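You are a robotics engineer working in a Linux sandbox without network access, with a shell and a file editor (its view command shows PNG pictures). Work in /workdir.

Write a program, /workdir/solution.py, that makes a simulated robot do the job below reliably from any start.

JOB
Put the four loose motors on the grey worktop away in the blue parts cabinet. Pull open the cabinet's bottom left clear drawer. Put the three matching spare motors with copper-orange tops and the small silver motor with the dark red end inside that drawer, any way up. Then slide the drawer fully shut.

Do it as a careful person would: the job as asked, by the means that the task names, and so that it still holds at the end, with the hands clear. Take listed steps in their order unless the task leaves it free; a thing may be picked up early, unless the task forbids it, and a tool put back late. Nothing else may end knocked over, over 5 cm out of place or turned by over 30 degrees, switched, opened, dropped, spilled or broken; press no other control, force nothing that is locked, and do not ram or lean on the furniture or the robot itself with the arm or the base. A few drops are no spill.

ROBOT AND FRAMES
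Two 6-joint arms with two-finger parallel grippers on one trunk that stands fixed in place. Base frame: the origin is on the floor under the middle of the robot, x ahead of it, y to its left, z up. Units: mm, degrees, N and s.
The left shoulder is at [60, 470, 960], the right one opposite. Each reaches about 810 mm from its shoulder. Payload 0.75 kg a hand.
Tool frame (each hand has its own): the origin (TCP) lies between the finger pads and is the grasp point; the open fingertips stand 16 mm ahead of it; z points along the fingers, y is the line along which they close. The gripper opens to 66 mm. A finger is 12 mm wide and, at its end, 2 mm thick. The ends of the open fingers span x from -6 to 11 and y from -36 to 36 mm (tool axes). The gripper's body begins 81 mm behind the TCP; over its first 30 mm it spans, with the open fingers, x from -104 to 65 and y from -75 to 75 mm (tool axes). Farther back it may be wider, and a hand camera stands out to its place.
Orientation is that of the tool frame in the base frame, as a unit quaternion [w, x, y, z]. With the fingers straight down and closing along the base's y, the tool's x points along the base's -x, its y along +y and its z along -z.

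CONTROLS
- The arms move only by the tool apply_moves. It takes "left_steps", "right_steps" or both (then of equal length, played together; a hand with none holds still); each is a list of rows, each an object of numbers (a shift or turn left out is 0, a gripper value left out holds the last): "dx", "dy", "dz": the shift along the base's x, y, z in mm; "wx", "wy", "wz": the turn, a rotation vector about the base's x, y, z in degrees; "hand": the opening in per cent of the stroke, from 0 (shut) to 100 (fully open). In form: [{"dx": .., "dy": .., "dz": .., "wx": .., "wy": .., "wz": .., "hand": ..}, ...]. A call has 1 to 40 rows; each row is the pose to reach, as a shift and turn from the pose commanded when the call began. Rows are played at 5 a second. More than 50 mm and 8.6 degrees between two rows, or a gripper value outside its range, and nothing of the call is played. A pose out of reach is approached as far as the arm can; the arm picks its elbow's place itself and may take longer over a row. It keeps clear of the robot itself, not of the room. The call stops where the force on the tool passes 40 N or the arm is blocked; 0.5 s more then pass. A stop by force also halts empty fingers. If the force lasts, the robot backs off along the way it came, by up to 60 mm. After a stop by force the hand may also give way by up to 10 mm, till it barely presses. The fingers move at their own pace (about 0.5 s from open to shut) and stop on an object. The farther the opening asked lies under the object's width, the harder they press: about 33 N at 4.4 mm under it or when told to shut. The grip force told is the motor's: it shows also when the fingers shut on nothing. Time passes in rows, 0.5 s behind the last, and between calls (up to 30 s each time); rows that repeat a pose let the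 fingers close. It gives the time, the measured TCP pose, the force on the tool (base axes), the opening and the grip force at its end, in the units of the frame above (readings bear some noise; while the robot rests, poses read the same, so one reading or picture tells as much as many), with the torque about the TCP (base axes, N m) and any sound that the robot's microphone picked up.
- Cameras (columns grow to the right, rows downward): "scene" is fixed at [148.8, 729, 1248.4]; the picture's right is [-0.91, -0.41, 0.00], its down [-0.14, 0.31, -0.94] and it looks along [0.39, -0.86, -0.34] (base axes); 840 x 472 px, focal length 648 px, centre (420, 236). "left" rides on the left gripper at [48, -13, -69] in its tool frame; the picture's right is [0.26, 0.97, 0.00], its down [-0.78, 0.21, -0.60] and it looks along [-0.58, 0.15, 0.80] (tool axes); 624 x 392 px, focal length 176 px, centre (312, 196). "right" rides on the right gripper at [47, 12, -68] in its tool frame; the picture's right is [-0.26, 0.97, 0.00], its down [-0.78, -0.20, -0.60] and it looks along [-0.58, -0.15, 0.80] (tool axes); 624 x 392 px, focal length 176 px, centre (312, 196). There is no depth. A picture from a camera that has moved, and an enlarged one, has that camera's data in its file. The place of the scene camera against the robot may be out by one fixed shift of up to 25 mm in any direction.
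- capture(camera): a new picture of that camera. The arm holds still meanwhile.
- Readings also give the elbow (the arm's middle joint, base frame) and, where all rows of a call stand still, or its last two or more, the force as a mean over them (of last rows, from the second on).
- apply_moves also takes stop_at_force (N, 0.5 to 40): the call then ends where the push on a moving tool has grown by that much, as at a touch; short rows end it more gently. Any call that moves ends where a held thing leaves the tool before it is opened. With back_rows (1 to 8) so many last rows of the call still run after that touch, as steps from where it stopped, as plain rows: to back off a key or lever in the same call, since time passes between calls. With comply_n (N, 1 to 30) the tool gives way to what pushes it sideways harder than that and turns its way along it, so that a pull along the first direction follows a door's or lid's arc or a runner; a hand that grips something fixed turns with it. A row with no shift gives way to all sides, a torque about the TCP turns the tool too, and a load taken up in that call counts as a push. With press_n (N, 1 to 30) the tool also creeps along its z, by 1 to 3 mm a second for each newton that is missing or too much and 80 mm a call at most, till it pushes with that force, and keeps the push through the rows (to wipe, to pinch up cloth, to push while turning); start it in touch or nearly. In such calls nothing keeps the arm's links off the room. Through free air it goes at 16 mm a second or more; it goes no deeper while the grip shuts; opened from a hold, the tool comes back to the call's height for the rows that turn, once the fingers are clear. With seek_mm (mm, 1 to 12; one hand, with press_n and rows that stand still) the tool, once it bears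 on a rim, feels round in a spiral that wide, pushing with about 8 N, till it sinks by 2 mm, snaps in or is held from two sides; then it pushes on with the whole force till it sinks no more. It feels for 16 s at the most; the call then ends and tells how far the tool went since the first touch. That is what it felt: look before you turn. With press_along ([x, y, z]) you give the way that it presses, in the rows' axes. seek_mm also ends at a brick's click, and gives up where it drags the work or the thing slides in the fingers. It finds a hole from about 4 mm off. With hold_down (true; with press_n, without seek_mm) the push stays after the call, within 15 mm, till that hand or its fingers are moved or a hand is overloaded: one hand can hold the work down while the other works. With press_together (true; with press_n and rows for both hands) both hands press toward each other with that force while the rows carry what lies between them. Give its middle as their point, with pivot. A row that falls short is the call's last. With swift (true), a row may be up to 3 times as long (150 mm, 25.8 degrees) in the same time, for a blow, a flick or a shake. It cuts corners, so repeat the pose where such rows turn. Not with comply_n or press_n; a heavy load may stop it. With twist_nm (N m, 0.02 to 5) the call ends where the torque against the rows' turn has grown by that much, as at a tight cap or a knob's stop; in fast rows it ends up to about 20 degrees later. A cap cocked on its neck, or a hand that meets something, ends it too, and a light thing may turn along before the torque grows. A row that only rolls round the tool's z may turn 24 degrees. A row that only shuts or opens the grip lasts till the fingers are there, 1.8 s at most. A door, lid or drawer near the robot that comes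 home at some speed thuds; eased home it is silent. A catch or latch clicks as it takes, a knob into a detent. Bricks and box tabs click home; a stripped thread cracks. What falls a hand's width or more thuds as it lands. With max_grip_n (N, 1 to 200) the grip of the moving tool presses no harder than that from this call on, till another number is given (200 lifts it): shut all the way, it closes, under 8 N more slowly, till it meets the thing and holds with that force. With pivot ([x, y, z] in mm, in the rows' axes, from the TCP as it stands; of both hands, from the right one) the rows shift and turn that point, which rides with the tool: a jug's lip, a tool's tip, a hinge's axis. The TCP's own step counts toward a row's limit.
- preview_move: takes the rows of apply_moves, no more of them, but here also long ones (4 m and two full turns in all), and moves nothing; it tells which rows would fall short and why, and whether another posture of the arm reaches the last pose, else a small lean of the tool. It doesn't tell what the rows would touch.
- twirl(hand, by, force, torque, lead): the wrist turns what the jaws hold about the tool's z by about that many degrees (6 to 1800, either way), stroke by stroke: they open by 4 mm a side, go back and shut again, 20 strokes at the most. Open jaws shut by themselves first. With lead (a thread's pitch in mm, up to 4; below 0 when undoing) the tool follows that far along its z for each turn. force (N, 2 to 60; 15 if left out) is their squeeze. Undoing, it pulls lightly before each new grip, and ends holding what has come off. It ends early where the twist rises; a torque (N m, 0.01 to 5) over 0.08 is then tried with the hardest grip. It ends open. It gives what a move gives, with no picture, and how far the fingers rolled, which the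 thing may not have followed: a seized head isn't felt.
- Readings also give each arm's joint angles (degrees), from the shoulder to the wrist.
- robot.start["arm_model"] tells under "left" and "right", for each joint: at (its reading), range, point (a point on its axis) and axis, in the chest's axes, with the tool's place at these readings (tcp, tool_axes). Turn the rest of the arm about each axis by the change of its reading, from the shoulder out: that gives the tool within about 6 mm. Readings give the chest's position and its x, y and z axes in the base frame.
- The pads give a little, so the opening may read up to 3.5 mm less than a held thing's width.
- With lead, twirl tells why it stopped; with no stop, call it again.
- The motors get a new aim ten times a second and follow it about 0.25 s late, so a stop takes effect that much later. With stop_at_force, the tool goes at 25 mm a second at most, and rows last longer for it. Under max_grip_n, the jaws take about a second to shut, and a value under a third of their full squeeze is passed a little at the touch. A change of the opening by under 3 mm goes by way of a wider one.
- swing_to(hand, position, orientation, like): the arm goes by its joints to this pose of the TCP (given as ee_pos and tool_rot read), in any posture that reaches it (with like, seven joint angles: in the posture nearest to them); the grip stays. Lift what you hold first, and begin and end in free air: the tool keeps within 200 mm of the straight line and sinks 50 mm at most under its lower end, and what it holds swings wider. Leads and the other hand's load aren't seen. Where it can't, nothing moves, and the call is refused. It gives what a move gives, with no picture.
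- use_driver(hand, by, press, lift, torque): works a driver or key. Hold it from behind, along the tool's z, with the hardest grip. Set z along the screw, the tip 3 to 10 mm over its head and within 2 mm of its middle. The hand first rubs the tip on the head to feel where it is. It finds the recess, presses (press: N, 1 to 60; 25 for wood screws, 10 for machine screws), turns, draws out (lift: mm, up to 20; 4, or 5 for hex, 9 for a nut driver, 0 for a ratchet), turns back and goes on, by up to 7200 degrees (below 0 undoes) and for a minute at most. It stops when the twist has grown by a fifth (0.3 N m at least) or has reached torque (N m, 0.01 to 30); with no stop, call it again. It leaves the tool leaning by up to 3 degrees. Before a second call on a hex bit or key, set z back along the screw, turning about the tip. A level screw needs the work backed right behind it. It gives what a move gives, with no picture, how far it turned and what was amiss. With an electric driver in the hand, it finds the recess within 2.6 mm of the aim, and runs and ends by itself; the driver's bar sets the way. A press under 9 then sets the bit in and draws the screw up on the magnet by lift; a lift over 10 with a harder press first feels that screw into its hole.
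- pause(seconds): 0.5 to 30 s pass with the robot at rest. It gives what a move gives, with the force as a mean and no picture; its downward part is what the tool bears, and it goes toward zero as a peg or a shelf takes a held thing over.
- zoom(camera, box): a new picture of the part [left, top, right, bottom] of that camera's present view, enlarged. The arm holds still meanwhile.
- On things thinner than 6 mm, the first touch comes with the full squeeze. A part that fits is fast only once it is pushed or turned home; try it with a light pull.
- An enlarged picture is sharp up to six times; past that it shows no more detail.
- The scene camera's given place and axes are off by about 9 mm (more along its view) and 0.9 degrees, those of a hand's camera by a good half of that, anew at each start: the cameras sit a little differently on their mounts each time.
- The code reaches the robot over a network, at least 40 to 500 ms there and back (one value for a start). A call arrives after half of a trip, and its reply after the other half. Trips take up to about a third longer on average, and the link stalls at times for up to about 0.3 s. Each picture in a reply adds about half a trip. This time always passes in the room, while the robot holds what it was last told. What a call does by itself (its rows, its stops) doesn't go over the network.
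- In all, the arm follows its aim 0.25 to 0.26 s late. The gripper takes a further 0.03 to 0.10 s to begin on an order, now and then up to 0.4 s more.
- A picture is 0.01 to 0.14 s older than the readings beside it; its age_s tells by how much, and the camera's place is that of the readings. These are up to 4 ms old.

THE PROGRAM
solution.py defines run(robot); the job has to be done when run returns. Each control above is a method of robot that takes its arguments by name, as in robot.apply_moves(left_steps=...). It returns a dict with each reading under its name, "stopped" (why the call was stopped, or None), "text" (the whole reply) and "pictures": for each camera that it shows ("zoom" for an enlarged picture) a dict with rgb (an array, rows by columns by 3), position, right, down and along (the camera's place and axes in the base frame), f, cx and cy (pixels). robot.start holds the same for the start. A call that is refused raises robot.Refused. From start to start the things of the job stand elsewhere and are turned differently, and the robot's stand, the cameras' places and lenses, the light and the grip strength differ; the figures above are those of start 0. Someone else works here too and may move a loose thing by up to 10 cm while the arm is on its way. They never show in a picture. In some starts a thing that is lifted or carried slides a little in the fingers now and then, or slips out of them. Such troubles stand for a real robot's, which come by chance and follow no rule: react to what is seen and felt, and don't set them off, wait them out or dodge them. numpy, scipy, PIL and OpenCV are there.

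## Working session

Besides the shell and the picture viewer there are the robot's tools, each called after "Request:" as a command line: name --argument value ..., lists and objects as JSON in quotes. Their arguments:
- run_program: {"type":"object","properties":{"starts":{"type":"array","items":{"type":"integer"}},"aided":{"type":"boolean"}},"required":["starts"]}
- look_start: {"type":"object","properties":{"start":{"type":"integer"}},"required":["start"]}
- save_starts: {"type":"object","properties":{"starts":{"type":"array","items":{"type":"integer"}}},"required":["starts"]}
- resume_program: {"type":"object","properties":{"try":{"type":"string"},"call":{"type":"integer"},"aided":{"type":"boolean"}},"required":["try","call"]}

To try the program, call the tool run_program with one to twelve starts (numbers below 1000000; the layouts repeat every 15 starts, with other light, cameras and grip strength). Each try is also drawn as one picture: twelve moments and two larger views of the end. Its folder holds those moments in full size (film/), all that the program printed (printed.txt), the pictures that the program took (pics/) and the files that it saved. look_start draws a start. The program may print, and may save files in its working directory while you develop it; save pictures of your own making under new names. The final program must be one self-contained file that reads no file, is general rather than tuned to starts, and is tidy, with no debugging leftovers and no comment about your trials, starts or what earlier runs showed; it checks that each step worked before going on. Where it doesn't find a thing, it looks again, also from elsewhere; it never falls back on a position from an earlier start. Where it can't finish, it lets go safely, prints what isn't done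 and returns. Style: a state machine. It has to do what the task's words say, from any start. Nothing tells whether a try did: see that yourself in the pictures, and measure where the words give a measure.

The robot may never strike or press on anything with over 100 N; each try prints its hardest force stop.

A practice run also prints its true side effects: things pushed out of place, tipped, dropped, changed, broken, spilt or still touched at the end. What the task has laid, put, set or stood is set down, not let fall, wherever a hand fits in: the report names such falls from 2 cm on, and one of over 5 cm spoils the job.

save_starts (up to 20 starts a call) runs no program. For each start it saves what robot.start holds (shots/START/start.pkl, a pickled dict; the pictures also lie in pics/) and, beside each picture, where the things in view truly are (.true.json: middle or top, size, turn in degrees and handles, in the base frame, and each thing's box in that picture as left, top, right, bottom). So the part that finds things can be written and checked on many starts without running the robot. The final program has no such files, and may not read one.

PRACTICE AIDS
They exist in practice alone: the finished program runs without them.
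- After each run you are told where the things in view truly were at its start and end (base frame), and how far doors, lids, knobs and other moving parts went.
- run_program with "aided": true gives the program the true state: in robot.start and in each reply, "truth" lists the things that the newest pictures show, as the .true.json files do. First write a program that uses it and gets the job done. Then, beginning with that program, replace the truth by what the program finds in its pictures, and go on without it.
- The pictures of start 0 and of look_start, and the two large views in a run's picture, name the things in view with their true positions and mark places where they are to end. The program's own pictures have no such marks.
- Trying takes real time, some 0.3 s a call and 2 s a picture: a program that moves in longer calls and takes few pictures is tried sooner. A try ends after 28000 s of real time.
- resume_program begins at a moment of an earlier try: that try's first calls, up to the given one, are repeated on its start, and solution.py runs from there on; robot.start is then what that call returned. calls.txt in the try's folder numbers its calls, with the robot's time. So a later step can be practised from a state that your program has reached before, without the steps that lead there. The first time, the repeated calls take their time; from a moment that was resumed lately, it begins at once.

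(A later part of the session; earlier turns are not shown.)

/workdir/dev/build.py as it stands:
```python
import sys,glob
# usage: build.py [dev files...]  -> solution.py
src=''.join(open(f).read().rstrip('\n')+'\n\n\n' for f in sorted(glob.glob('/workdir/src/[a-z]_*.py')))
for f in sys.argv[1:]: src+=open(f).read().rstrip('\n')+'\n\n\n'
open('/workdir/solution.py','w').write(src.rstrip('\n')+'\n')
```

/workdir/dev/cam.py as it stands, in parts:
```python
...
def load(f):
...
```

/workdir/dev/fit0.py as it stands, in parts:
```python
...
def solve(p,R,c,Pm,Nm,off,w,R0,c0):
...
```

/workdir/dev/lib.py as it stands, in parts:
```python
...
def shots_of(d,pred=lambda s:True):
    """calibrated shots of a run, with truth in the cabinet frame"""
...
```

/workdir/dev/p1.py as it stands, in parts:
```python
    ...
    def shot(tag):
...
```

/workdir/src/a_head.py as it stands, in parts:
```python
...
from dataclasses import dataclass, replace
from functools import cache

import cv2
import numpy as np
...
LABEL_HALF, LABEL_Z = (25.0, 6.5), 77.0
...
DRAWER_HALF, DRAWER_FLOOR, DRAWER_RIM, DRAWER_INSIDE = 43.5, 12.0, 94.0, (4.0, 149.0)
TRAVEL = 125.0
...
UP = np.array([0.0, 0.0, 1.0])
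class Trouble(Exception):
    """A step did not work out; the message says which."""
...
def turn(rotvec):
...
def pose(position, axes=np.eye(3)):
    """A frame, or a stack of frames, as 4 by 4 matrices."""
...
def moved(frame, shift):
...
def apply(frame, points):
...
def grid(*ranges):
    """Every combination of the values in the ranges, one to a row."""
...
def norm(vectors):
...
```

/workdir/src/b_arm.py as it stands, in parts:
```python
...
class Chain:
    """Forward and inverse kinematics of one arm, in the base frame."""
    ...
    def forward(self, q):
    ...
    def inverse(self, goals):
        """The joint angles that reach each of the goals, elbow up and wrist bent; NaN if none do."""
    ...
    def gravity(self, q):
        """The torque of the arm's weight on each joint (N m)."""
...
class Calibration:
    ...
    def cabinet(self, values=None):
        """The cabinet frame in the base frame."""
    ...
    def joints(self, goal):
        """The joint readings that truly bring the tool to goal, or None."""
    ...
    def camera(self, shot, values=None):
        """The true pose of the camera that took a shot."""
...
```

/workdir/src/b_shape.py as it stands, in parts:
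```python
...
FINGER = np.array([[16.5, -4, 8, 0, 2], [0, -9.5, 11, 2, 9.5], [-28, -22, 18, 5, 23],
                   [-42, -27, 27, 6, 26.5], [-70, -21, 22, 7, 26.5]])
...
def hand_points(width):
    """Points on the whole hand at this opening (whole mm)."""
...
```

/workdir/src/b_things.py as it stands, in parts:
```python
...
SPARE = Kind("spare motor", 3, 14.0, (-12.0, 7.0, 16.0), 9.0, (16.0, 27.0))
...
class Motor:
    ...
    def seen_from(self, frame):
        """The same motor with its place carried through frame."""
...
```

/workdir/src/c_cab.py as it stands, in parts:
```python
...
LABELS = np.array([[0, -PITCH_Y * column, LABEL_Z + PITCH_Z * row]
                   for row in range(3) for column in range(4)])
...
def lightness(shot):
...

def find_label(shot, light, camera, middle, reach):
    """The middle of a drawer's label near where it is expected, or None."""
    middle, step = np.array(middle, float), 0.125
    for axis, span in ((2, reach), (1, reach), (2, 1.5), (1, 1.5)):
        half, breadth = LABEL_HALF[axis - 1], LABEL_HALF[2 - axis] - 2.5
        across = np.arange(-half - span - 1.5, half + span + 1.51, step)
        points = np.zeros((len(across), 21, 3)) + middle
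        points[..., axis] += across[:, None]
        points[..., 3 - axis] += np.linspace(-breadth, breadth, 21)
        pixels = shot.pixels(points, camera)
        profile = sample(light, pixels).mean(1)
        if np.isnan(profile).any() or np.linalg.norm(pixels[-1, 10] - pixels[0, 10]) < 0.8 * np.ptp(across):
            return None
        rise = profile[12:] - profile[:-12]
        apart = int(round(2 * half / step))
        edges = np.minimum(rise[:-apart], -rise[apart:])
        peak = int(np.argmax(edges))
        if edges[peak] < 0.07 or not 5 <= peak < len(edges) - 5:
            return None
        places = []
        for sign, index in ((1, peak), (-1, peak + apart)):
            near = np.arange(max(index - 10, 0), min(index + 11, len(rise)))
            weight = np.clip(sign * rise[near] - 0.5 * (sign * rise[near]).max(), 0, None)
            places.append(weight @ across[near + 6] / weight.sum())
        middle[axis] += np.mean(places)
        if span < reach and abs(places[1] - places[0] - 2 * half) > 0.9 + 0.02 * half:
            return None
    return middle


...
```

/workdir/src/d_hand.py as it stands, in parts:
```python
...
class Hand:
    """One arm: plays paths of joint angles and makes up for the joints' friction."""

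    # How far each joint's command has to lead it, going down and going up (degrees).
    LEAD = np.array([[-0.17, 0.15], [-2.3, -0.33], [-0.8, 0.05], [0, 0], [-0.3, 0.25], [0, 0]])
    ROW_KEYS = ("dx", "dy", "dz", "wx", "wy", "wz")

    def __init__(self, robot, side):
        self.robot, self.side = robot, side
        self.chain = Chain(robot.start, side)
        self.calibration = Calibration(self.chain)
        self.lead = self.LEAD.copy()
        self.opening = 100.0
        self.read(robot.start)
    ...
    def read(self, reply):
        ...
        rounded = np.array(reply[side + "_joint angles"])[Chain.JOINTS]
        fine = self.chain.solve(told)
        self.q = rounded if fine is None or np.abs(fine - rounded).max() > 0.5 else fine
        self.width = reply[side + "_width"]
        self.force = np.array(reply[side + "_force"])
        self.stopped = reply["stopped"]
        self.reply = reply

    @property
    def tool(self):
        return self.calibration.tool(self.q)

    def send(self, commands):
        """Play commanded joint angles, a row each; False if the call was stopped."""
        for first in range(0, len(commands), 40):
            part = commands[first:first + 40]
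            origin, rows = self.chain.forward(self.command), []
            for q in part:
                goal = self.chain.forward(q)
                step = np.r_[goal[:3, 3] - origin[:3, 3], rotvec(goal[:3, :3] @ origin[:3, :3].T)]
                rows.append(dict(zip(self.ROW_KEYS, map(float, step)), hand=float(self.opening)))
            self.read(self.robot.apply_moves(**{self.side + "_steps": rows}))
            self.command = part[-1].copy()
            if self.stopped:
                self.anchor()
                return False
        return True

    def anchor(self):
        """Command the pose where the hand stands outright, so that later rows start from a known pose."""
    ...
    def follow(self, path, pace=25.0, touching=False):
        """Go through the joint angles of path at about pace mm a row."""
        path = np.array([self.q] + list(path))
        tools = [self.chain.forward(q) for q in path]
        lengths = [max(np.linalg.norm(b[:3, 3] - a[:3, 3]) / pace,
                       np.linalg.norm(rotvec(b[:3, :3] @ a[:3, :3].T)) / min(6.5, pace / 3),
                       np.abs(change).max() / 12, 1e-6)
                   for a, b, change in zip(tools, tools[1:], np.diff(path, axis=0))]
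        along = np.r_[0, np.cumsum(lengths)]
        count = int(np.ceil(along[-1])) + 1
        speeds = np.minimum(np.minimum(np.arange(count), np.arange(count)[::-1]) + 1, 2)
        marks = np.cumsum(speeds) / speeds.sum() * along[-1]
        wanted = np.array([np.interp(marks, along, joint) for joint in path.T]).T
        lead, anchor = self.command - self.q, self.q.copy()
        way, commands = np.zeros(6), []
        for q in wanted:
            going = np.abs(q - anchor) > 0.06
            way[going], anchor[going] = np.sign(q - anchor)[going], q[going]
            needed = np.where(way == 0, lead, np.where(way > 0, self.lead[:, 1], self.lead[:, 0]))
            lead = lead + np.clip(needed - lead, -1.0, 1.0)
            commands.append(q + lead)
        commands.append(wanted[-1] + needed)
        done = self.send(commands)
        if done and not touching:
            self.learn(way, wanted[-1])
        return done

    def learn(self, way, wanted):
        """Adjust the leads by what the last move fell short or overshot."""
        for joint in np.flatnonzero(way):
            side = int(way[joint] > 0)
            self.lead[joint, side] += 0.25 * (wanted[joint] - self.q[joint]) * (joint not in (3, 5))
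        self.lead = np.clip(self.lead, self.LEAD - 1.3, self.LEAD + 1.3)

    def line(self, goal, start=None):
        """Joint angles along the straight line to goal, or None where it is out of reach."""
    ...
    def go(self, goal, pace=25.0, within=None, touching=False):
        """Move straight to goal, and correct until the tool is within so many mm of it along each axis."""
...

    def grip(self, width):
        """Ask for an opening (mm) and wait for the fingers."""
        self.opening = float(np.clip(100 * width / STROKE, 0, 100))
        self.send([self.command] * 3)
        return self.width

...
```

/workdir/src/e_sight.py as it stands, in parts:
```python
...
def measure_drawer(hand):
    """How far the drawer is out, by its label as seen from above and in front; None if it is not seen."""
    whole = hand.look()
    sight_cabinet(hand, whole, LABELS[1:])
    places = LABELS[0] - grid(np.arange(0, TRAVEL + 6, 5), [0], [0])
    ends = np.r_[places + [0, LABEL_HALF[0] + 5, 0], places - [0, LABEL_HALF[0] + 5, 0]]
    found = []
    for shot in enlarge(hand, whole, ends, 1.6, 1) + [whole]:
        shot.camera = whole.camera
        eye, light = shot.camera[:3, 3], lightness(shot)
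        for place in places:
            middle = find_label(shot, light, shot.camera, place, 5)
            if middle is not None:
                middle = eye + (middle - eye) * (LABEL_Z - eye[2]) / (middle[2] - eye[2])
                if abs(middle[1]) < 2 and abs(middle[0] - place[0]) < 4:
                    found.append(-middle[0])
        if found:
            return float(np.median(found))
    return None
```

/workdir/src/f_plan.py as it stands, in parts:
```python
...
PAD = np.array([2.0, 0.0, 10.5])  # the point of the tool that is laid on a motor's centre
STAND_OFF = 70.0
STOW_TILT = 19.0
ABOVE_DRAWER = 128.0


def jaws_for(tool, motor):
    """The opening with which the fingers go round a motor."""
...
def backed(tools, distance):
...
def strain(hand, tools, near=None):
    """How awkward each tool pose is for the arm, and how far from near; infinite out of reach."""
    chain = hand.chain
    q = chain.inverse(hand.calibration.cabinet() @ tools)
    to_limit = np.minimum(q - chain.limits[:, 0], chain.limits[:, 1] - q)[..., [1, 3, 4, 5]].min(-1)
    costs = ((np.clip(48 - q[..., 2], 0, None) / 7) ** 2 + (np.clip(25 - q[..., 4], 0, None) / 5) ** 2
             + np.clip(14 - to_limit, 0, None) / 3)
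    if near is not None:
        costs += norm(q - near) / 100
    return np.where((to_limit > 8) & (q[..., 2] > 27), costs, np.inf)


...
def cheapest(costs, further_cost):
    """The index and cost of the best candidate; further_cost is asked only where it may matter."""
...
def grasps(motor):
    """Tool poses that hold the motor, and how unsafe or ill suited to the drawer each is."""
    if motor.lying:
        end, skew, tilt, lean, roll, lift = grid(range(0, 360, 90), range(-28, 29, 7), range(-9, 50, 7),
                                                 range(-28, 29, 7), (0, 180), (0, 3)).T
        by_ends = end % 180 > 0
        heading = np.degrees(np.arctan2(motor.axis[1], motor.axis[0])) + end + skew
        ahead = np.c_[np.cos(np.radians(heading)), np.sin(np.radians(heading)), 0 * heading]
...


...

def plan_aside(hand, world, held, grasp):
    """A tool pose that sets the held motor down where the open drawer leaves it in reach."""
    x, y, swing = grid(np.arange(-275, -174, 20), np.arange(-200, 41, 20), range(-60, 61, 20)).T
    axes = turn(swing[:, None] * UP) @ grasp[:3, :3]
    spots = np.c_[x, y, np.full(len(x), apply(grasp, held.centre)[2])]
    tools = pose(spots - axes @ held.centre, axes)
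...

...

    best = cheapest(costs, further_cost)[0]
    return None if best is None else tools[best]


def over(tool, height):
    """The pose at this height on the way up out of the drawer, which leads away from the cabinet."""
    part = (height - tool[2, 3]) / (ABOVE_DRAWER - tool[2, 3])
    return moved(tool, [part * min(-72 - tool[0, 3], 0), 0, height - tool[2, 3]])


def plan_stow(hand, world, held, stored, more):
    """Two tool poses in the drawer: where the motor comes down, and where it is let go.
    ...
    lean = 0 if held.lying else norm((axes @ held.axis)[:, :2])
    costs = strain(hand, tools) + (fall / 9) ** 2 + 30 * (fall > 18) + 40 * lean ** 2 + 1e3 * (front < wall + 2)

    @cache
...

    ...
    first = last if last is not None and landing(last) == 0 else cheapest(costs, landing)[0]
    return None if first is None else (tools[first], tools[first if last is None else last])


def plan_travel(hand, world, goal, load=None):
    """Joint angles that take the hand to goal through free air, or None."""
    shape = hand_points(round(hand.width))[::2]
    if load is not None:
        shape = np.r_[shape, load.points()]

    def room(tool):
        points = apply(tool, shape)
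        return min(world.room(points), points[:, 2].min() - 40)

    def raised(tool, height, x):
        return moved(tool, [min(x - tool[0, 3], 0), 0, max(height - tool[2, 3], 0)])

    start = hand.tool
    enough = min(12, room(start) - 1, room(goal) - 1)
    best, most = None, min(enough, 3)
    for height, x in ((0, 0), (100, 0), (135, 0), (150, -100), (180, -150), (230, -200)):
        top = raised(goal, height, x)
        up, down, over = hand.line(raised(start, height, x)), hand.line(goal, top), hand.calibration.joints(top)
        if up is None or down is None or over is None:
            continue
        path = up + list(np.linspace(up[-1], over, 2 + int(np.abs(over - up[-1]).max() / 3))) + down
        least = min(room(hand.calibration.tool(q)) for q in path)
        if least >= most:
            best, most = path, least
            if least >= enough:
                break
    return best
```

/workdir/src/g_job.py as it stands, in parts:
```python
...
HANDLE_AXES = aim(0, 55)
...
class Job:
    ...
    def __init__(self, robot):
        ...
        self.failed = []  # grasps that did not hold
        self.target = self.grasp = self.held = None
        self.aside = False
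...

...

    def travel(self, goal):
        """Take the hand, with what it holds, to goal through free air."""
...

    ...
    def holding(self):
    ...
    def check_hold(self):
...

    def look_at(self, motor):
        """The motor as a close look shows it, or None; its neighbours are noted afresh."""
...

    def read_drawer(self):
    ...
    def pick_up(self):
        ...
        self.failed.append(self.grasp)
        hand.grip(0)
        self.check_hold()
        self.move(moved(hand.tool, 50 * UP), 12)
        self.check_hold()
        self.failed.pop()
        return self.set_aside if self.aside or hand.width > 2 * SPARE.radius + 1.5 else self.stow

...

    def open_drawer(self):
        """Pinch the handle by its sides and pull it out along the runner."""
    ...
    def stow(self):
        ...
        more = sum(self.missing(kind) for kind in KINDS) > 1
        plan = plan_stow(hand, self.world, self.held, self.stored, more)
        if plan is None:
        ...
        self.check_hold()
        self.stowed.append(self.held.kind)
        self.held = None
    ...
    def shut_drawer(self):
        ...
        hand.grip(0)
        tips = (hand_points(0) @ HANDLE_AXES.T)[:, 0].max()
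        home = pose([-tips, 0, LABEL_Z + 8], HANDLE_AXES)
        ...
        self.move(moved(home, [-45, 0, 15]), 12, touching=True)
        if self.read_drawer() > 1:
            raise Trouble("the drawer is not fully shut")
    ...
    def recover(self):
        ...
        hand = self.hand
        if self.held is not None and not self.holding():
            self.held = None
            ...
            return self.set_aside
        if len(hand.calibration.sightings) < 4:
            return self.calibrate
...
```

View /workdir/dev/m.png

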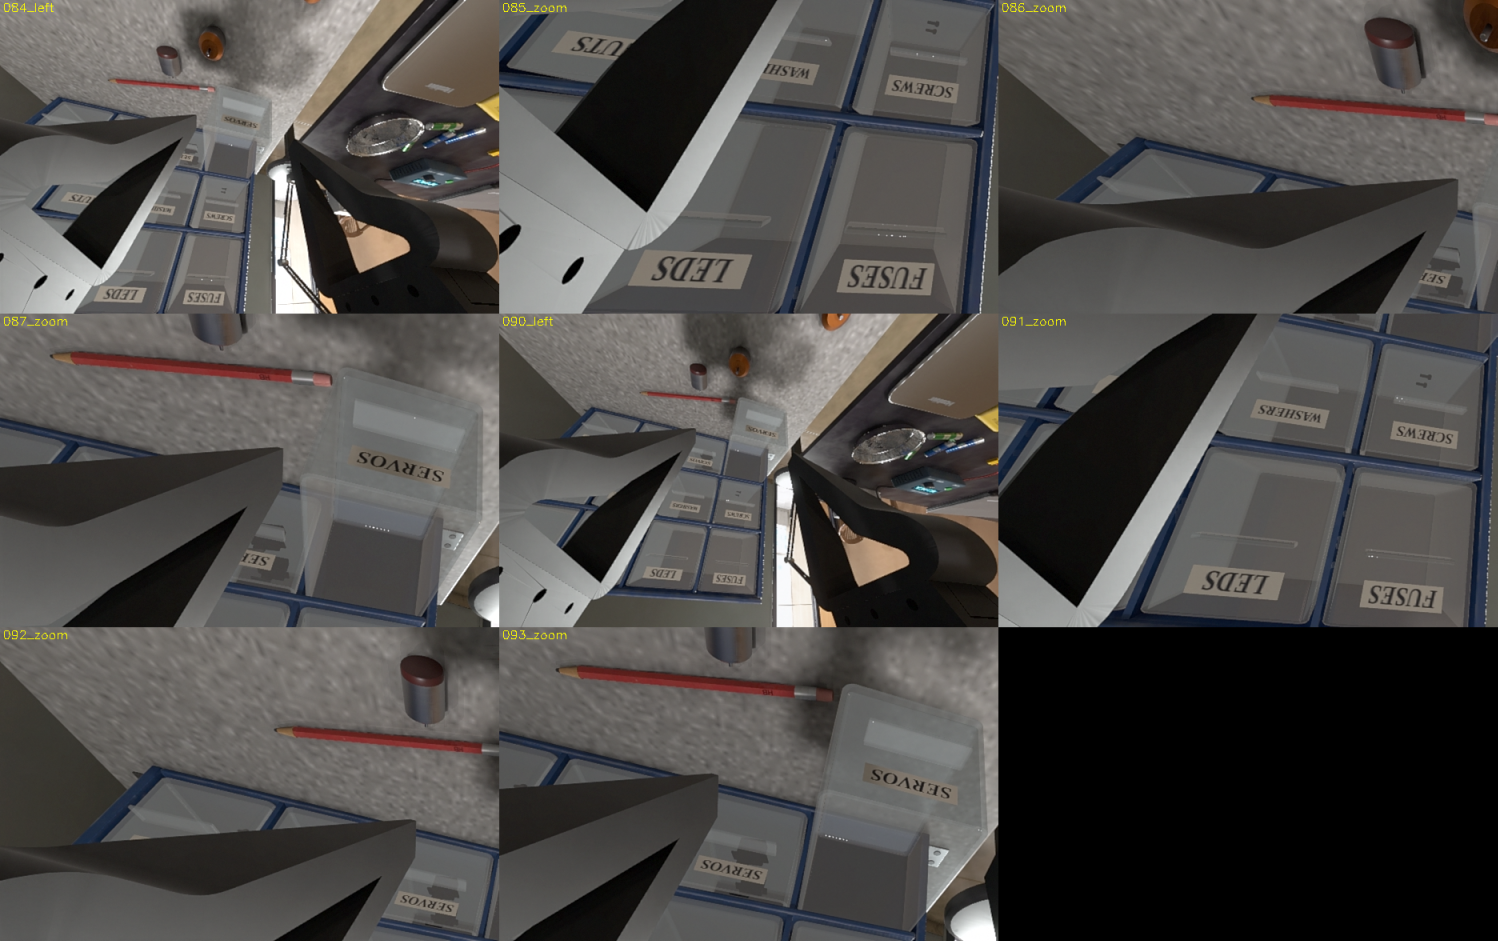

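```bash
cd /workdir; cat > dev/t9.py <<'E'
from lib import *
for d in sys.argv[1:]:
    L=pickle.load(open(d+'/log.pkl','rb')); ch=Chain(L[0][2],'left')
    def P(r): w,x,y,z=r['left_tool_rot']; return pose(r['left_ee_pos'],Rotation.from_quat([x,y,z,w]).as_matrix())
    cmd=None; R=[]; qprev=None
    for n,k,r in L[1:]:
        if n=='swing_to' and k['hand']=='left':
            w,x,y,z=k['orientation']; cmd=pose(k['position'],Rotation.from_quat([x,y,z,w]).as_matrix()); qprev=ch.solve(P(r)); continue
        if n!='apply_moves' or 'left_steps' not in k or cmd is None: continue
        if r['stopped']: cmd=None; continue
        ps=[pose(cmd[:3,3]+[s['dx'],s['dy'],s['dz']],turn([s['wx'],s['wy'],s['wz']])@cmd[:3,:3]) for s in k['left_steps']]
        qs=ch.inverse(np.array([cmd]+ps)); cmd=ps[-1]; qc=ch.solve(cmd); q=ch.solve(P(r))
        if q is None or qc is None or qprev is None: qprev=q; continue
        tau=ch.gravity(q); dq=q-qprev; qprev=q
        if k['tag'] in('open_drawer','shut_drawer'): continue
        last=qs[-1]-qs[max(len(qs)-4,0)]
        R.append(np.r_[qc-q,tau,np.where((np.abs(dq)>0.8)&(np.sign(dq)==np.sign(last))&(np.abs(last)>0.15),np.sign(dq),0)])
    R=np.array(R); s=d
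    for j in (0,1,2,4):
        for w in (-1,1):
            m=R[:,12+j]==w; x=R[m,6+j]; y=R[m,j]
            if m.sum()<5: continue
            if j==0: s+='\n  J1 %+d: %.2f sd %.2f'%(w,np.median(y),y.std()); continue
            f=least_squares(lambda p:p[0]+p[1]*x-y,[0,0],loss='soft_l1',f_scale=0.1)
            s+='%sJ%d %+d: %.2f%+.3f*t (t %.1f..%.1f) mad %.2f (const %.2f)'%('\n  ' if w<0 else '   ',j+1,w,*f.x,x.min(),x.max(),np.median(np.abs(f.fun)),np.median(np.abs(y-np.median(y))))
    print(s)
E
python3 dev/t9.py runs/009_start13 runs/010_start{9,1,0,10}
```

```text
runs/009_start13
  J1 -1: -0.11 sd 0.06
  J1 +1: 0.11 sd 0.07
  J2 -1: -0.43-0.284*t (t 4.7..9.4) mad 0.09 (const 0.33)   J2 +1: 0.68-0.112*t (t 5.9..9.5) mad 0.07 (const 0.11)
  J3 -1: -0.23-0.144*t (t 2.7..4.2) mad 0.14 (const 0.15)   J3 +1: -0.05+0.027*t (t 3.3..4.2) mad 0.12 (const 0.11)
  J5 -1: -0.18-0.734*t (t -0.2..0.3) mad 0.14 (const 0.16)   J5 +1: 0.11-0.094*t (t -0.1..0.3) mad 0.15 (const 0.15)
runs/010_start9
  J1 -1: -0.15 sd 0.09
  J1 +1: 0.16 sd 0.07
  J2 -1: -0.60-0.257*t (t 4.7..9.6) mad 0.11 (const 0.24)   J2 +1: 0.42-0.075*t (t 5.2..9.7) mad 0.12 (const 0.12)
  J3 -1: -0.04-0.201*t (t 2.9..4.2) mad 0.23 (const 0.24)   J3 +1: -0.42+0.101*t (t 3.1..4.2) mad 0.14 (const 0.13)
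  J5 -1: -0.19-0.218*t (t -0.3..0.4) mad 0.19 (const 0.18)   J5 +1: 0.24-0.199*t (t -0.2..0.4) mad 0.17 (const 0.19)
runs/010_start1
  J1 -1: -0.10 sd 0.08
  J1 +1: 0.15 sd 0.06
  J2 -1: -1.08-0.210*t (t 4.7..10.1) mad 0.07 (const 0.12)   J2 +1: 0.27-0.065*t (t 6.6..10.2) mad 0.06 (const 0.07)
  J3 -1: -0.25-0.136*t (t 3.0..4.3) mad 0.14 (const 0.15)   J3 +1: 0.25-0.075*t (t 3.1..4.2) mad 0.11 (const 0.11)
  J5 -1: -0.07-0.481*t (t -0.1..0.3) mad 0.11 (const 0.11)   J5 +1: -0.06+1.379*t (t 0.0..0.3) mad 0.14 (const 0.14)
runs/010_start0
  J1 -1: -0.14 sd 0.12
  J1 +1: 0.19 sd 0.10
  J2 -1: -0.65-0.236*t (t 4.7..10.0) mad 0.12 (const 0.13)   J2 +1: 0.29-0.080*t (t 6.8..10.0) mad 0.11 (const 0.12)
  J3 -1: 0.51-0.310*t (t 3.4..4.2) mad 0.20 (const 0.22)   J3 +1: -1.44+0.401*t (t 3.5..4.2) mad 0.15 (const 0.16)
  J5 -1: -0.23-0.153*t (t -0.3..0.3) mad 0.18 (const 0.17)   J5 +1: -0.05+1.205*t (t -0.1..0.3) mad 0.17 (const 0.18)
runs/010_start10
  J1 -1: -0.10 sd 0.15
  J1 +1: 0.16 sd 0.16
  J2 -1: -0.67-0.205*t (t 4.7..7.1) mad 0.14 (const 0.14)   J2 +1: 0.17-0.051*t (t 6.8..8.8) mad 0.10 (const 0.12)
  J3 -1: 1.56-0.583*t (t 3.9..4.2) mad 0.18 (const 0.22)   J3 +1: 1.25-0.319*t (t 3.5..4.2) mad 0.12 (const 0.12)
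  J5 -1: -0.23-0.077*t (t -0.2..0.3) mad 0.17 (const 0.16)   J5 +1: 0.04+0.384*t (t -0.1..0.3) mad 0.12 (const 0.14)
```

```bash
cd /workdir; cat > dev/ed.py <<'E'
def sub(f,a,b):
    f='/workdir/'+f; s=open(f).read(); assert s.count(a)==1,(f,a,s.count(a)); open(f,'w').write(s.replace(a,b))
def between(f,a,b,new):
    """replace from marker a up to (not including) marker b; b=None: to the end"""
    f='/workdir/'+f; s=open(f).read(); assert s.count(a)==1,(f,a,s.count(a)); i=s.index(a); j=len(s) if b is None else s.index(b,i+1)
    open(f,'w').write(s[:i]+new+s[j:])
E
python3 - <<'E'
import sys; sys.path.insert(0,'/workdir/dev')
from ed import *
H='src/d_hand.py'
between(H,'    # How far each joint','    ROW_KEYS','''    # How far each joint's command has to lead it, going down and going up: degrees, and more for each N m.
    LEAD = np.array([[-0.13, 0.15], [-0.6, 0.35], [-0.2, 0.03], [0, 0], [-0.25, 0.2], [0, 0]])
    LEAD_BY_LOAD = np.array([[0, 0], [-0.25, -0.08], [-0.15, 0], [0, 0], [0, 0], [0, 0]])
''')
sub(H,'''            self.command = part[-1].copy()
            if self.stopped:
                self.anchor()
                return False
''','''            self.command = (self.q if self.stopped else part[-1]).copy()
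            if self.stopped:
                return False
''')
sub(H,'''    def send(self, commands):''','''    @property
    def stretched(self):
        """Whether the elbow is so straight that the joints' friction alone may read as a blow."""
        return self.q[2] < 55

    def send(self, commands):''')
sub(H,'''                       np.abs(change).max() / 12, 1e-6)
                   for a, b, change in zip(tools, tools[1:], np.diff(path, axis=0))]''','''                       np.abs(change).max() / 12, 1e-6,
                       -change[1] / np.interp(q[2], (42, 60), (0.4, 4)) * (change[2] > 0))
                   for a, b, q, change in zip(tools, tools[1:], path, np.diff(path, axis=0))]''')
sub(H,'''            needed = np.where(way == 0, lead, np.where(way > 0, self.lead[:, 1], self.lead[:, 0]))
''','''            down, up = (self.lead + self.LEAD_BY_LOAD * self.chain.gravity(q)[:, None]).T
            needed = np.where(way == 0, lead, np.where(way > 0, up, down))
''')
sub(H,'0.25 * (wanted[joint]','0.15 * (wanted[joint]')
sub(H,'self.LEAD - 1.3, self.LEAD + 1.3','self.LEAD - 0.8, self.LEAD + 0.8')

P='src/f_plan.py'
sub(P,'''    to_limit = np.minimum(q - chain.limits[:, 0], chain.limits[:, 1] - q)[..., [1, 3, 4, 5]].min(-1)
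''','''    to_limit = (np.minimum(q - chain.limits[:, 0], chain.limits[:, 1] - q) + [0, 5, 0, 0, 0, 0]).min(-1)
''')
sub(P,'range(-9, 50, 7),','range(-9, 55, 7),')
sub(P,'''    part = (height - tool[2, 3]) / (ABOVE_DRAWER - tool[2, 3])
    return moved(tool, [part * min(-72 - tool[0, 3], 0), 0, height - tool[2, 3]])
''','''    x, y, z = tool[..., :3, 3].T
    x = x + np.minimum(-72 - x, 0) * (height - z) / (ABOVE_DRAWER - z)
    return pose(np.stack([x, y, np.full_like(z, height)], -1), tool[..., :3, :3])
''')
sub(P,'''    costs = strain(hand, tools) + (fall / 9) ** 2 + 30 * (fall > 18) + 40 * lean ** 2 + 1e3 * (front < wall + 2)
''','''    costs = (strain(hand, tools) + strain(hand, over(tools, ABOVE_DRAWER + 10)) / 2 + (fall / 9) ** 2
             + 30 * (fall > 18) + 40 * lean ** 2 + 1e3 * (front < wall + 2))
''')
sub(P,'''def plan_aside(hand''','''def resting(tool, held):
    """The tool's pose, raised or lowered till the held motor stands on the worktop."""
    return moved(tool, -held.seen_from(tool).points()[:, 2].min() * UP)


def plan_aside(hand''')
sub(P,'''np.full(len(x), apply(grasp, held.centre)[2])]''','''np.full(len(x), apply(resting(grasp, held), held.centre)[2])]''')
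between(P,'def plan_travel(',None,'''def plan_travel(hand, world, goal, load=None):
    """Joint angles that take the hand to goal through free air, or None; a load is kept low."""
    calibration, end = hand.calibration, hand.calibration.joints(goal)
    if end is None:
        return None
    shape = hand_points(round(hand.width))[::2]
    if load is not None:
        shape = np.r_[shape, load.points()]
    count = 2 + int((np.abs(end - hand.q) * [1, 1, 0.7, 0.3, 0.4, 0.25]).max())
    tools = [calibration.tool(q) for q in np.linspace(hand.q, end, count)]
    enough = min(3, *(world.room(apply(tool, shape)) - 1 for tool in (tools[0], goal)))

    def detour(tool, way):
        """How far the pose has to be moved that way to be well clear."""
        points, distance = apply(tool, shape), 0 if load is None else -60
        while distance < 160:
            shifted = points + distance * way
            lack = max(TRAVEL_ROOM - world.room(shifted), TRAVEL_HEIGHT - shifted[:, 2].min())
            if lack <= 0:
                return distance
            distance += max(lack, 4)
        return np.inf

    for way in np.array([[0, 0, 1], [-0.7, 0, 1], [-1, 0, 0.3]]):
        distances = np.array([detour(tool, way) for tool in tools])
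        distances[[0, -1]] = np.maximum(distances[[0, -1]], 0)
        if np.isinf(distances).any():
            continue
        index = np.arange(count)
        distances = (distances - 12 * np.abs(index - index[:, None])).max(1)
        across = [moved(tool, distance * way) for tool, distance in zip(tools, distances)]
        parts = hand.line(across[0]), [calibration.joints(tool) for tool in across], hand.line(goal, across[-1])
        if any(part is None for part in parts) or any(q is None for q in parts[1]):
            continue
        path = np.concatenate(parts)
        if (np.abs(np.diff(np.r_[[hand.q], path], axis=0)).max() < 40
                and min(world.room(apply(calibration.tool(q), shape)) for q in path) >= enough):
            return path
    return None
''')
sub(P,'''ABOVE_DRAWER = 128.0
''','''ABOVE_DRAWER = 128.0
TRAVEL_ROOM, TRAVEL_HEIGHT = 18.0, 52.0
''')

sub('src/c_cab.py','''def find_label(shot''','''def warmth(shot):
    return np.log((shot.rgb[..., 0] + 10) / (shot.rgb[..., 2] + 10))


def find_label(shot''')
between('src/e_sight.py','''        eye, light = shot.camera[:3, 3], lightness(shot)''','''            if middle is not None:''','''        eye, light = shot.camera[:3, 3], lightness(shot)
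        for image, place in product((light, warmth(shot) + light / 4), places):
            middle = find_label(shot, image, shot.camera, place, 5)
''')
sub('src/a_head.py','from functools import cache\n','from functools import cache\nfrom itertools import product\n')

J='src/g_job.py'
between(J,'    def travel(self, goal):','    def look_at(','''    def attempt(self, motion):
        """Run a motion. With the arm stretched a stop may be friction alone, so it is then tried more slowly."""
        for slowness in (1, 2, 3):
            if motion(slowness):
                return
            self.feel()
            if not self.hand.stretched:
                break
        raise Trouble("the hand was stopped")

    def travel(self, goal):
        """Take the hand, with what it holds, to goal through free air."""
        def motion(slowness):
            path = plan_travel(self.hand, self.world, goal, self.held)
            if path is None:
                raise Trouble("there is no free way for the hand")
            return self.hand.follow(path, (35 if self.held is None else 24) / slowness)

        self.attempt(motion)

    def move(self, goal, pace, **options):
        self.attempt(lambda slowness: self.hand.go(goal, pace / slowness, **options))

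    def feel(self):
        """Check the hold on the motor; False if it has slid down and hangs by its shaft."""
        held, width = self.held, self.hand.width
        if held is None or width > 6:
            return True
        if width < 0.8:
            self.held = None
            raise Trouble("the motor slipped out of the fingers")
        held.centre = PAD - np.mean(held.kind.shaft) * held.axis
        return False

''')
between(J,'''        hand.grip(0)
        self.check_hold()
        self.move(moved(hand.tool, 50 * UP), 12)''','''    def open_drawer(''','''        if hand.grip(0) < 15:
            self.held = None
            hand.grip(jaws_for(self.grasp, motor))
            raise Trouble("the fingers missed the motor")
        self.failed.pop()
        self.move(moved(hand.tool, 50 * UP), 12)
        if not self.feel():
            self.spot = self.grasp
        elif self.aside or hand.width > 2 * SPARE.radius + 1.5:
            self.spot = plan_aside(hand, self.world, self.held, self.grasp)
        else:
            return self.stow
        return self.set_down

    def set_down(self):
        """Set the held motor down on the worktop, to be picked up again."""
        hand = self.hand
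        above = moved(self.spot, [0, 0, self.grasp[2, 3] + 50 - self.spot[2, 3]])
        if norm(above[:3, 3] - hand.tool[:3, 3]) > 15:
            self.travel(above)
        self.feel()
        spot = resting(self.spot, self.held)
        self.move(moved(spot, 7 * UP), 12, within=2.0)
        self.move(spot, 4, touching=True)
        motor, self.held = self.held.seen_from(hand.tool), None
        hand.grip(jaws_for(hand.tool, motor))
        self.move(backed(hand.tool, STAND_OFF), 12)
        self.world.motors += (motor,)
        return self.choose

''')
sub(P,'''    best = cheapest(costs, further_cost)[0]
    return None if best is None else tools[best]''','''    best = cheapest(costs, further_cost)[0]
    return grasp if best is None else tools[best]''')
sub(P,'''leaves it in reach."""''','''leaves it in reach, or else back."""''')
sub(J,'self.target = self.grasp = self.held = None','self.target = self.grasp = self.held = self.spot = None')
between(J,'''        plan = plan_stow(hand''','''        self.stowed.append''','''        first, last = plan_stow(hand, self.world, self.held, self.stored, more)
        self.travel(over(first, ABOVE_DRAWER))
        if not self.feel():
            first, last = plan_stow(hand, self.world, self.held, self.stored, more)
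            self.travel(over(first, ABOVE_DRAWER))
        self.move(over(first, DRAWER_RIM), 10, within=(3, 0.8, 8))
        self.move(first, 7, touching=True)
        if not np.allclose(first, last):
            self.move(last, 5, touching=True)
        self.feel()
''')
sub(P,'''    return None if first is None else (tools[first], tools[first if last is None else last])''','''    if first is None:
        raise Trouble("the hand does not fit into the drawer")
    return tools[first], tools[first if last is None else last]''')
between(J,'''        tips = (hand_points(0)''','''        if self.read_drawer() > 1:''','''        touch = pose([-FINGER[0, 0] * HANDLE_AXES[0, 2], 0, LABEL_Z + 8], HANDLE_AXES)
        self.travel(moved(touch, [-world.drawer - 24, 0, 0]))
        self.move(moved(touch, [-min(world.drawer, 10) - 4, 0, 0]), 9, touching=True)
        self.move(moved(touch, [-3, 0, 0]), 2.5, touching=True)
        for _ in range(8):
            before = hand.tool
            if not hand.push([1.5, 0, 0]) or hand.tool[0, 3] - before[0, 3] < 0.7:
                break
        world.drawer = 0.0
        hand.push([-9, 0, 0], 14)
        self.move(moved(touch, [-48, 0, 15]), 12, touching=True)
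''')
sub(H,'''    def grip(self, width):''','''    def push(self, shift, rows=2):
        """Shift the command evenly, leaving it to the arm how far it follows."""
        start, shift = self.chain.forward(self.command), self.calibration.cabinet()[:3, :3] @ shift
        return self.send([self.chain.solve(moved(start, shift * row / rows)) for row in range(1, rows + 1)])

    def grip(self, width):''')
between(J,'''        if self.held is not None and not self.holding():''','''        if len(hand.calibration.sightings) < 4:''','''        self.feel()
        hand.go(over(hand.tool, ABOVE_DRAWER) if hand.tool[2, 3] < ABOVE_DRAWER - 5 else hand.tool, 10, touching=True)
        if self.held is not None:
            self.spot = plan_aside(hand, self.world, self.held, self.grasp)
            return self.set_down
''')
sub('dev/trace.py','set_aside','set_down')
E
grep -n "holding\|check_hold\|set_aside" src/*; python3 dev/build.py dev/trace.py dev/stub.py dev/wrap.py
cat > dev/t10.py <<'E'
from lib import *
class FH:
    def __init__(s,shots,cal): s.shots=shots
for d in sys.argv[1:]:
    S=shots_of(d,lambda s:s['k']['tag'] in('open_drawer','recover','shut_drawer'))
    places = LABELS[0] - grid(np.arange(0, TRAVEL + 6, 5), [0], [0]); out=[]
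    for i,s in enumerate(S[:60]):
        if s.tool[2,3]<150 or not (i+1==len(S) or S[i+1].kind=='capture'): continue
        tr=[t['now'] for t in s.truth if t['name']=='bottom left parts cabinet drawer']
        eye,light=s.camera[:3,3],lightness(s); r=[]
        for image in (light,warmth(s)+light/4):
            f=[]
            for place in places:
                m=find_label(s,image,s.camera,place,5)
                if m is not None:
                    m=eye+(m-eye)*(LABEL_Z-eye[2])/(m[2]-eye[2])
                    if abs(m[1])<2 and abs(m[0]-place[0])<4: f.append(-m[0])
            r.append('%.1f(%d)'%(np.median(f),len(f)) if f else '-')
        out.append('%s:%s'%(tr[0] if tr else '?','/'.join(r)))
    print(d,' '.join(out[:9]))
E
python3 dev/t10.py runs/009_start13 runs/010_start{9,1,0,10}
```

```text
runs/009_start13 124.8:123.2(1)/123.3(1) 124.8:123.7(1)/123.7(1) 124.8:123.7(1)/123.7(1) 0.8:-0.3(1)/-0.3(1)
runs/010_start9 0.0:-0.1(1)/-0.1(1) 124.8:124.9(1)/124.9(1) 124.8:125.0(1)/125.0(1) 124.8:124.8(1)/124.8(1) 124.8:124.5(1)/124.6(1) 108.5:108.5(2)/108.7(2) 124.8:124.6(1)/124.6(1) 124.5:124.6(1)/124.6(1) 3.7:3.6(2)/3.6(2)
runs/010_start1 124.8:124.3(1)/124.2(1) 124.8:124.1(1)/124.1(1)
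runs/010_start0 124.8:125.1(1)/125.1(1) 124.8:125.3(1)/125.3(1) 124.8:125.3(1)/125.3(1) 124.8:125.2(1)/125.2(1) 124.8:125.2(1)/125.2(1) 124.8:125.2(1)/125.2(1) 124.8:125.4(1)/125.4(1) 124.8:125.2(1)/125.2(1) 124.8:125.1(1)/125.1(1)
runs/010_start10 124.8:-/125.1(1) 124.8:-/124.8(1) 124.8:-/125.0(1) 124.8:-/124.7(1) 124.8:-/124.9(1) 124.8:-/125.0(1) 124.8:-/124.7(1) 124.8:-/124.8(1) 124.8:-/124.9(1)
```

```bash
cd /workdir; cat > dev/hook.py <<'E'
_p=Hand.push
def _push(self,shift,*a):
    r=_p(self,shift,*a); T=self.robot.capture(camera='scene')['truth']
    print('push',shift[0],self.tool[:3,3].round(1),self.force.round(),[t['now'] for t in T if t['name']=='bottom left parts cabinet drawer'],file=open('push.txt','a'))
    return r
Hand.push=_push
E
python3 dev/build.py dev/trace.py dev/stub.py dev/hook.py dev/wrap.py
```

```text
(no output)
```

Request:
run_program --starts '[2,4,14]' --aided true

```text
start 2: the program ran to its end; ended at 514 s after 316 calls; force stops 0; side effects: none; picture: runs/011_start2/film.png
truly, at the start (base frame, mm): bottom left parts cabinet drawer middle [715.0, 105.0, 820.0], slid to 0.0 (shut 0.0, open 125.0); spare motor middle [396.0, 129.0, 799.0], turned -4.0 degrees; spare motor middle [408.0, 32.0, 799.0], turned 179.0 degrees; spare motor middle [485.0, 141.0, 799.0], turned 145.0 degrees; small brushed motor middle [486.0, 71.0, 792.0], turned -174.0 degrees; bench brush middle [250.0, 540.0, 764.0], turned -80.0 degrees; kitchen scale tare button middle [268.0, 314.0, 769.0], slid to -0.0 (shut 0.0, open 2.0); kitchen scale middle [350.0, 375.0, 759.0], turned -86.0 degrees; battery tin middle [49.0, 609.0, 774.0], turned -90.0 degrees; test button middle [413.0, 493.0, 771.0], slid to -0.0 (shut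 0.0, open 3.0); cell tester middle [400.0, 520.0, 765.0], turned -99.0 degrees; battery pack middle [395.0, 620.0, 764.0], turned 13.0 degrees; aa battery middle [494.0, 500.0, 757.0], turned -70.0 degrees; pen pot middle [420.0, -220.0, 829.0], turned -90.0 degrees; battery pack middle [425.0, 680.0, 764.0], turned -4.0 degrees; aa battery middle [500.0, 566.0, 757.0], turned -18.0 degrees
truly, at the end (base frame, mm): bottom left parts cabinet drawer middle [715.0, 105.0, 820.0], slid to 0.1 (shut 0.0, open 125.0); spare motor middle [714.0, 105.0, 812.0], turned -8.0 degrees; bottom left parts cabinet drawer inside top [716.0, 105.0, 792.0], turned -90.0 degrees; small brushed motor middle [678.0, 104.0, 803.0], turned -91.0 degrees; pencil middle [550.0, 36.0, 784.0], turned -78.0 degrees; pen pot middle [420.0, -220.0, 829.0], turned -90.0 degrees; top left parts cabinet drawer middle [715.0, 105.0, 1015.0], slid to 0.0 (shut 0.0, open 125.0); top second parts cabinet drawer middle [715.0, 8.0, 1015.0], slid to 0.0 (shut 0.0, open 125.0); middle left parts cabinet drawer middle [715.0, 105.0, 917.0], slid to 0.0 (shut 0.0, open 125.0); middle second parts cabinet drawer middle [715.0, 8.0, 917.0], slid to 0.0 (shut 0.0, open 125.0); top third parts cabinet drawer middle [715.0, -89.0, 1015.0], slid to 0.0 (shut 0.0, open 125.0); kitchen scale tare button middle [268.0, 314.0, 769.0], slid to -0.0 (shut 0.0, open 2.0); middle third parts cabinet drawer middle [715.0, -89.0, 917.0], slid to 0.0 (shut 0.0, open 125.0); small servo middle [697.0, 6.0, 806.0], turned -80.0 degrees; bottom second parts cabinet drawer middle [715.0, 8.0, 820.0], slid to 0.0 (shut 0.0, open 125.0); top drawer middle [511.0, -40.0, 668.0], slid to 0.0 (shut 0.0, open 365.0)
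truly, parts that move: bottom left parts cabinet drawer slides from 0 (shut) to 125 (open) mm: 0 at the start, 0 to 124.8 on the way, 0.1 at the end; kitchen scale tare button slides from 0 (shut) to 2 (open) mm: -0 at the start, -0 to -0 on the way, -0 at the end; test button slides from 0 (shut) to 3 (open) mm: -0 at the start, -0 to -0 on the way, -0 at the end; top left parts cabinet drawer slides from 0 (shut) to 125 (open) mm: 0 at the start, 0 to 0 on the way, 0 at the end; top second parts cabinet drawer slides from 0 (shut) to 125 (open) mm: 0 at the start, 0 to 0 on the way, 0 at the end; middle left parts cabinet drawer slides from 0 (shut) to 125 (open) mm: 0 at the start, 0 to 0 on the way, 0 at the end; middle second parts cabinet drawer slides from 0 (shut) to 125 (open) mm: 0 at the start, 0 to 0 on the way, 0 at the end; top third parts cabinet drawer slides from 0 (shut) to 125 (open) mm: 0 at the start, 0 to 0 on the way, 0 at the end
Trouble: the drawer is not fully shut
Trouble: the drawer is not fully shut
Trouble: the drawer is not fully shut
Done: four motors in the drawer, the drawer shut.

start 4: the program ran to its end; ended at 510 s after 296 calls; force stops 0; side effects: none; picture: runs/011_start4/film.png
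truly, at the start (base frame, mm): bottom left parts cabinet drawer middle [715.0, 206.0, 820.0], slid to 0.0 (shut 0.0, open 125.0); spare motor middle [351.0, 267.0, 799.0], turned 20.0 degrees; spare motor middle [420.0, 30.0, 799.0], turned 137.0 degrees; spare motor middle [524.0, 220.0, 799.0], turned 120.0 degrees; small brushed motor middle [481.0, 129.0, 792.0], turned -19.0 degrees; pen pot middle [420.0, -120.0, 829.0], turned -90.0 degrees; kitchen scale tare button middle [268.0, 414.0, 769.0], slid to -0.0 (shut 0.0, open 2.0); kitchen scale middle [350.0, 475.0, 759.0], turned -86.0 degrees; pencil middle [550.0, 68.0, 784.0], turned -78.0 degrees; top left parts cabinet drawer middle [715.0, 206.0, 1015.0], slid to 0.0 (shut 0.0, open 125.0); steel parts dish middle [545.0, 500.0, 767.0], turned -90.0 degrees; middle left parts cabinet drawer middle [715.0, 206.0, 917.0], slid to 0.0 (shut 0.0, open 125.0); top third parts cabinet drawer middle [715.0, 12.0, 1015.0], slid to 0.0 (shut 0.0, open 125.0); top right parts cabinet drawer middle [715.0, -85.0, 1015.0], slid to 0.0 (shut 0.0, open 125.0); top second parts cabinet drawer middle [715.0, 109.0, 1015.0], slid to 0.0 (shut 0.0, open 125.0); cell tester middle [400.0, 620.0, 765.0], turned -99.0 degrees
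truly, at the end (base frame, mm): bottom left parts cabinet drawer middle [715.0, 206.0, 820.0], slid to 0.2 (shut 0.0, open 125.0); spare motor middle [716.0, 205.0, 812.0], turned 16.0 degrees; small brushed motor middle [674.0, 204.0, 803.0], turned -91.0 degrees; pencil middle [550.0, 68.0, 784.0], turned -78.0 degrees; top left parts cabinet drawer middle [715.0, 206.0, 1015.0], slid to 0.0 (shut 0.0, open 125.0); top second parts cabinet drawer middle [715.0, 109.0, 1015.0], slid to 0.0 (shut 0.0, open 125.0); middle left parts cabinet drawer middle [715.0, 206.0, 917.0], slid to 0.0 (shut 0.0, open 125.0); middle second parts cabinet drawer middle [715.0, 109.0, 917.0], slid to 0.0 (shut 0.0, open 125.0); pen pot middle [420.0, -120.0, 829.0], turned -90.0 degrees; top third parts cabinet drawer middle [715.0, 12.0, 1015.0], slid to 0.0 (shut 0.0, open 125.0); middle third parts cabinet drawer middle [715.0, 12.0, 917.0], slid to 0.0 (shut 0.0, open 125.0); kitchen scale tare button middle [268.0, 414.0, 769.0], slid to -0.0 (shut 0.0, open 2.0); small servo middle [697.0, 107.0, 806.0], turned -80.0 degrees; bottom second parts cabinet drawer middle [715.0, 109.0, 820.0], slid to 0.0 (shut 0.0, open 125.0); top drawer middle [511.0, 60.0, 668.0], slid to 0.0 (shut 0.0, open 365.0); top right parts cabinet drawer middle [715.0, -85.0, 1015.0], slid to 0.0 (shut 0.0, open 125.0)
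truly, parts that move: bottom left parts cabinet drawer slides from 0 (shut) to 125 (open) mm: 0 at the start, 0 to 124.8 on the way, 0.2 at the end; kitchen scale tare button slides from 0 (shut) to 2 (open) mm: -0 at the start, -0 to -0 on the way, -0 at the end; top left parts cabinet drawer slides from 0 (shut) to 125 (open) mm: 0 at the start, 0 to 0 on the way, 0 at the end; middle left parts cabinet drawer slides from 0 (shut) to 125 (open) mm: 0 at the start, 0 to 0 on the way, 0 at the end; top third parts cabinet drawer slides from 0 (shut) to 125 (open) mm: 0 at the start, 0 to 0 on the way, 0 at the end; top right parts cabinet drawer slides from 0 (shut) to 125 (open) mm: 0 at the start, 0 to 0 on the way, 0 at the end; top second parts cabinet drawer slides from 0 (shut) to 125 (open) mm: 0 at the start, 0 to 0 on the way, 0 at the end; middle second parts cabinet drawer slides from 0 (shut) to 125 (open) mm: 0 at the start, 0 to 0 on the way, 0 at the end
Trouble: the motor slipped out of the fingers
Trouble: the drawer is not fully shut
Done: four motors in the drawer, the drawer shut.

start 14: the program ran to its end; ended at 339 s after 196 calls; force stops 0; side effects: none; picture: runs/011_start14/film.png
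truly, at the start (base frame, mm): bottom left parts cabinet drawer middle [715.0, 206.0, 820.0], slid to 0.0 (shut 0.0, open 125.0); spare motor middle [412.0, 205.0, 799.0], turned 150.0 degrees; spare motor middle [358.0, -5.0, 799.0], turned 83.0 degrees; spare motor middle [575.0, 67.0, 799.0], turned -167.0 degrees; small brushed motor middle [565.0, 1.0, 792.0], turned 17.0 degrees; pen pot middle [420.0, -120.0, 829.0], turned -90.0 degrees; pencil middle [496.0, -10.0, 784.0], turned -78.0 degrees; kitchen scale tare button middle [268.0, 414.0, 769.0], slid to -0.0 (shut 0.0, open 2.0); top left parts cabinet drawer middle [715.0, 206.0, 1015.0], slid to 0.0 (shut 0.0, open 125.0); kitchen scale middle [350.0, 475.0, 759.0], turned -86.0 degrees; top second parts cabinet drawer middle [715.0, 109.0, 1015.0], slid to 0.0 (shut 0.0, open 125.0); middle left parts cabinet drawer middle [715.0, 206.0, 917.0], slid to 0.0 (shut 0.0, open 125.0); top third parts cabinet drawer middle [715.0, 12.0, 1015.0], slid to 0.0 (shut 0.0, open 125.0); top right parts cabinet drawer middle [715.0, -85.0, 1015.0], slid to 0.0 (shut 0.0, open 125.0); middle second parts cabinet drawer middle [715.0, 109.0, 917.0], slid to 0.0 (shut 0.0, open 125.0); middle third parts cabinet drawer middle [715.0, 12.0, 917.0], slid to 0.0 (shut 0.0, open 125.0)
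truly, at the end (base frame, mm): bottom left parts cabinet drawer middle [715.0, 206.0, 820.0], slid to -0.0 (shut 0.0, open 125.0); bottom left parts cabinet drawer inside top [717.0, 206.0, 792.0], turned -90.0 degrees; spare motor middle [713.0, 206.0, 812.0], turned -165.0 degrees; small brushed motor middle [673.0, 207.0, 806.0], turned -74.0 degrees; pencil middle [496.0, -10.0, 784.0], turned -78.0 degrees; top left parts cabinet drawer middle [715.0, 206.0, 1015.0], slid to 0.0 (shut 0.0, open 125.0); top second parts cabinet drawer middle [715.0, 109.0, 1015.0], slid to 0.0 (shut 0.0, open 125.0); middle left parts cabinet drawer middle [715.0, 206.0, 917.0], slid to 0.0 (shut 0.0, open 125.0); middle second parts cabinet drawer middle [715.0, 109.0, 917.0], slid to 0.0 (shut 0.0, open 125.0); pen pot middle [420.0, -120.0, 829.0], turned -90.0 degrees; top third parts cabinet drawer middle [715.0, 12.0, 1015.0], slid to 0.0 (shut 0.0, open 125.0); middle third parts cabinet drawer middle [715.0, 12.0, 917.0], slid to 0.0 (shut 0.0, open 125.0); small servo middle [697.0, 107.0, 806.0], turned -80.0 degrees; bottom second parts cabinet drawer middle [715.0, 109.0, 820.0], slid to 0.0 (shut 0.0, open 125.0); top drawer middle [511.0, 60.0, 668.0], slid to 0.0 (shut 0.0, open 365.0); kitchen scale middle [350.0, 475.0, 759.0], turned -86.0 degrees
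truly, parts that move: bottom left parts cabinet drawer slides from 0 (shut) to 125 (open) mm: 0 at the start, 0 to 124.8 on the way, -0 at the end; kitchen scale tare button slides from 0 (shut) to 2 (open) mm: -0 at the start, -0 to -0 on the way, -0 at the end; top left parts cabinet drawer slides from 0 (shut) to 125 (open) mm: 0 at the start, 0 to 0 on the way, 0 at the end; top second parts cabinet drawer slides from 0 (shut) to 125 (open) mm: 0 at the start, 0 to 0 on the way, 0 at the end; middle left parts cabinet drawer slides from 0 (shut) to 125 (open) mm: 0 at the start, 0 to 0 on the way, 0 at the end; top third parts cabinet drawer slides from 0 (shut) to 125 (open) mm: 0 at the start, 0 to 0 on the way, 0 at the end; top right parts cabinet drawer slides from 0 (shut) to 125 (open) mm: 0 at the start, 0 to 0 on the way, 0 at the end; middle second parts cabinet drawer slides from 0 (shut) to 125 (open) mm: 0 at the start, 0 to 0 on the way, 0 at the end
Trouble: the drawer is not fully shut
Done: four motors in the drawer, the drawer shut.
```

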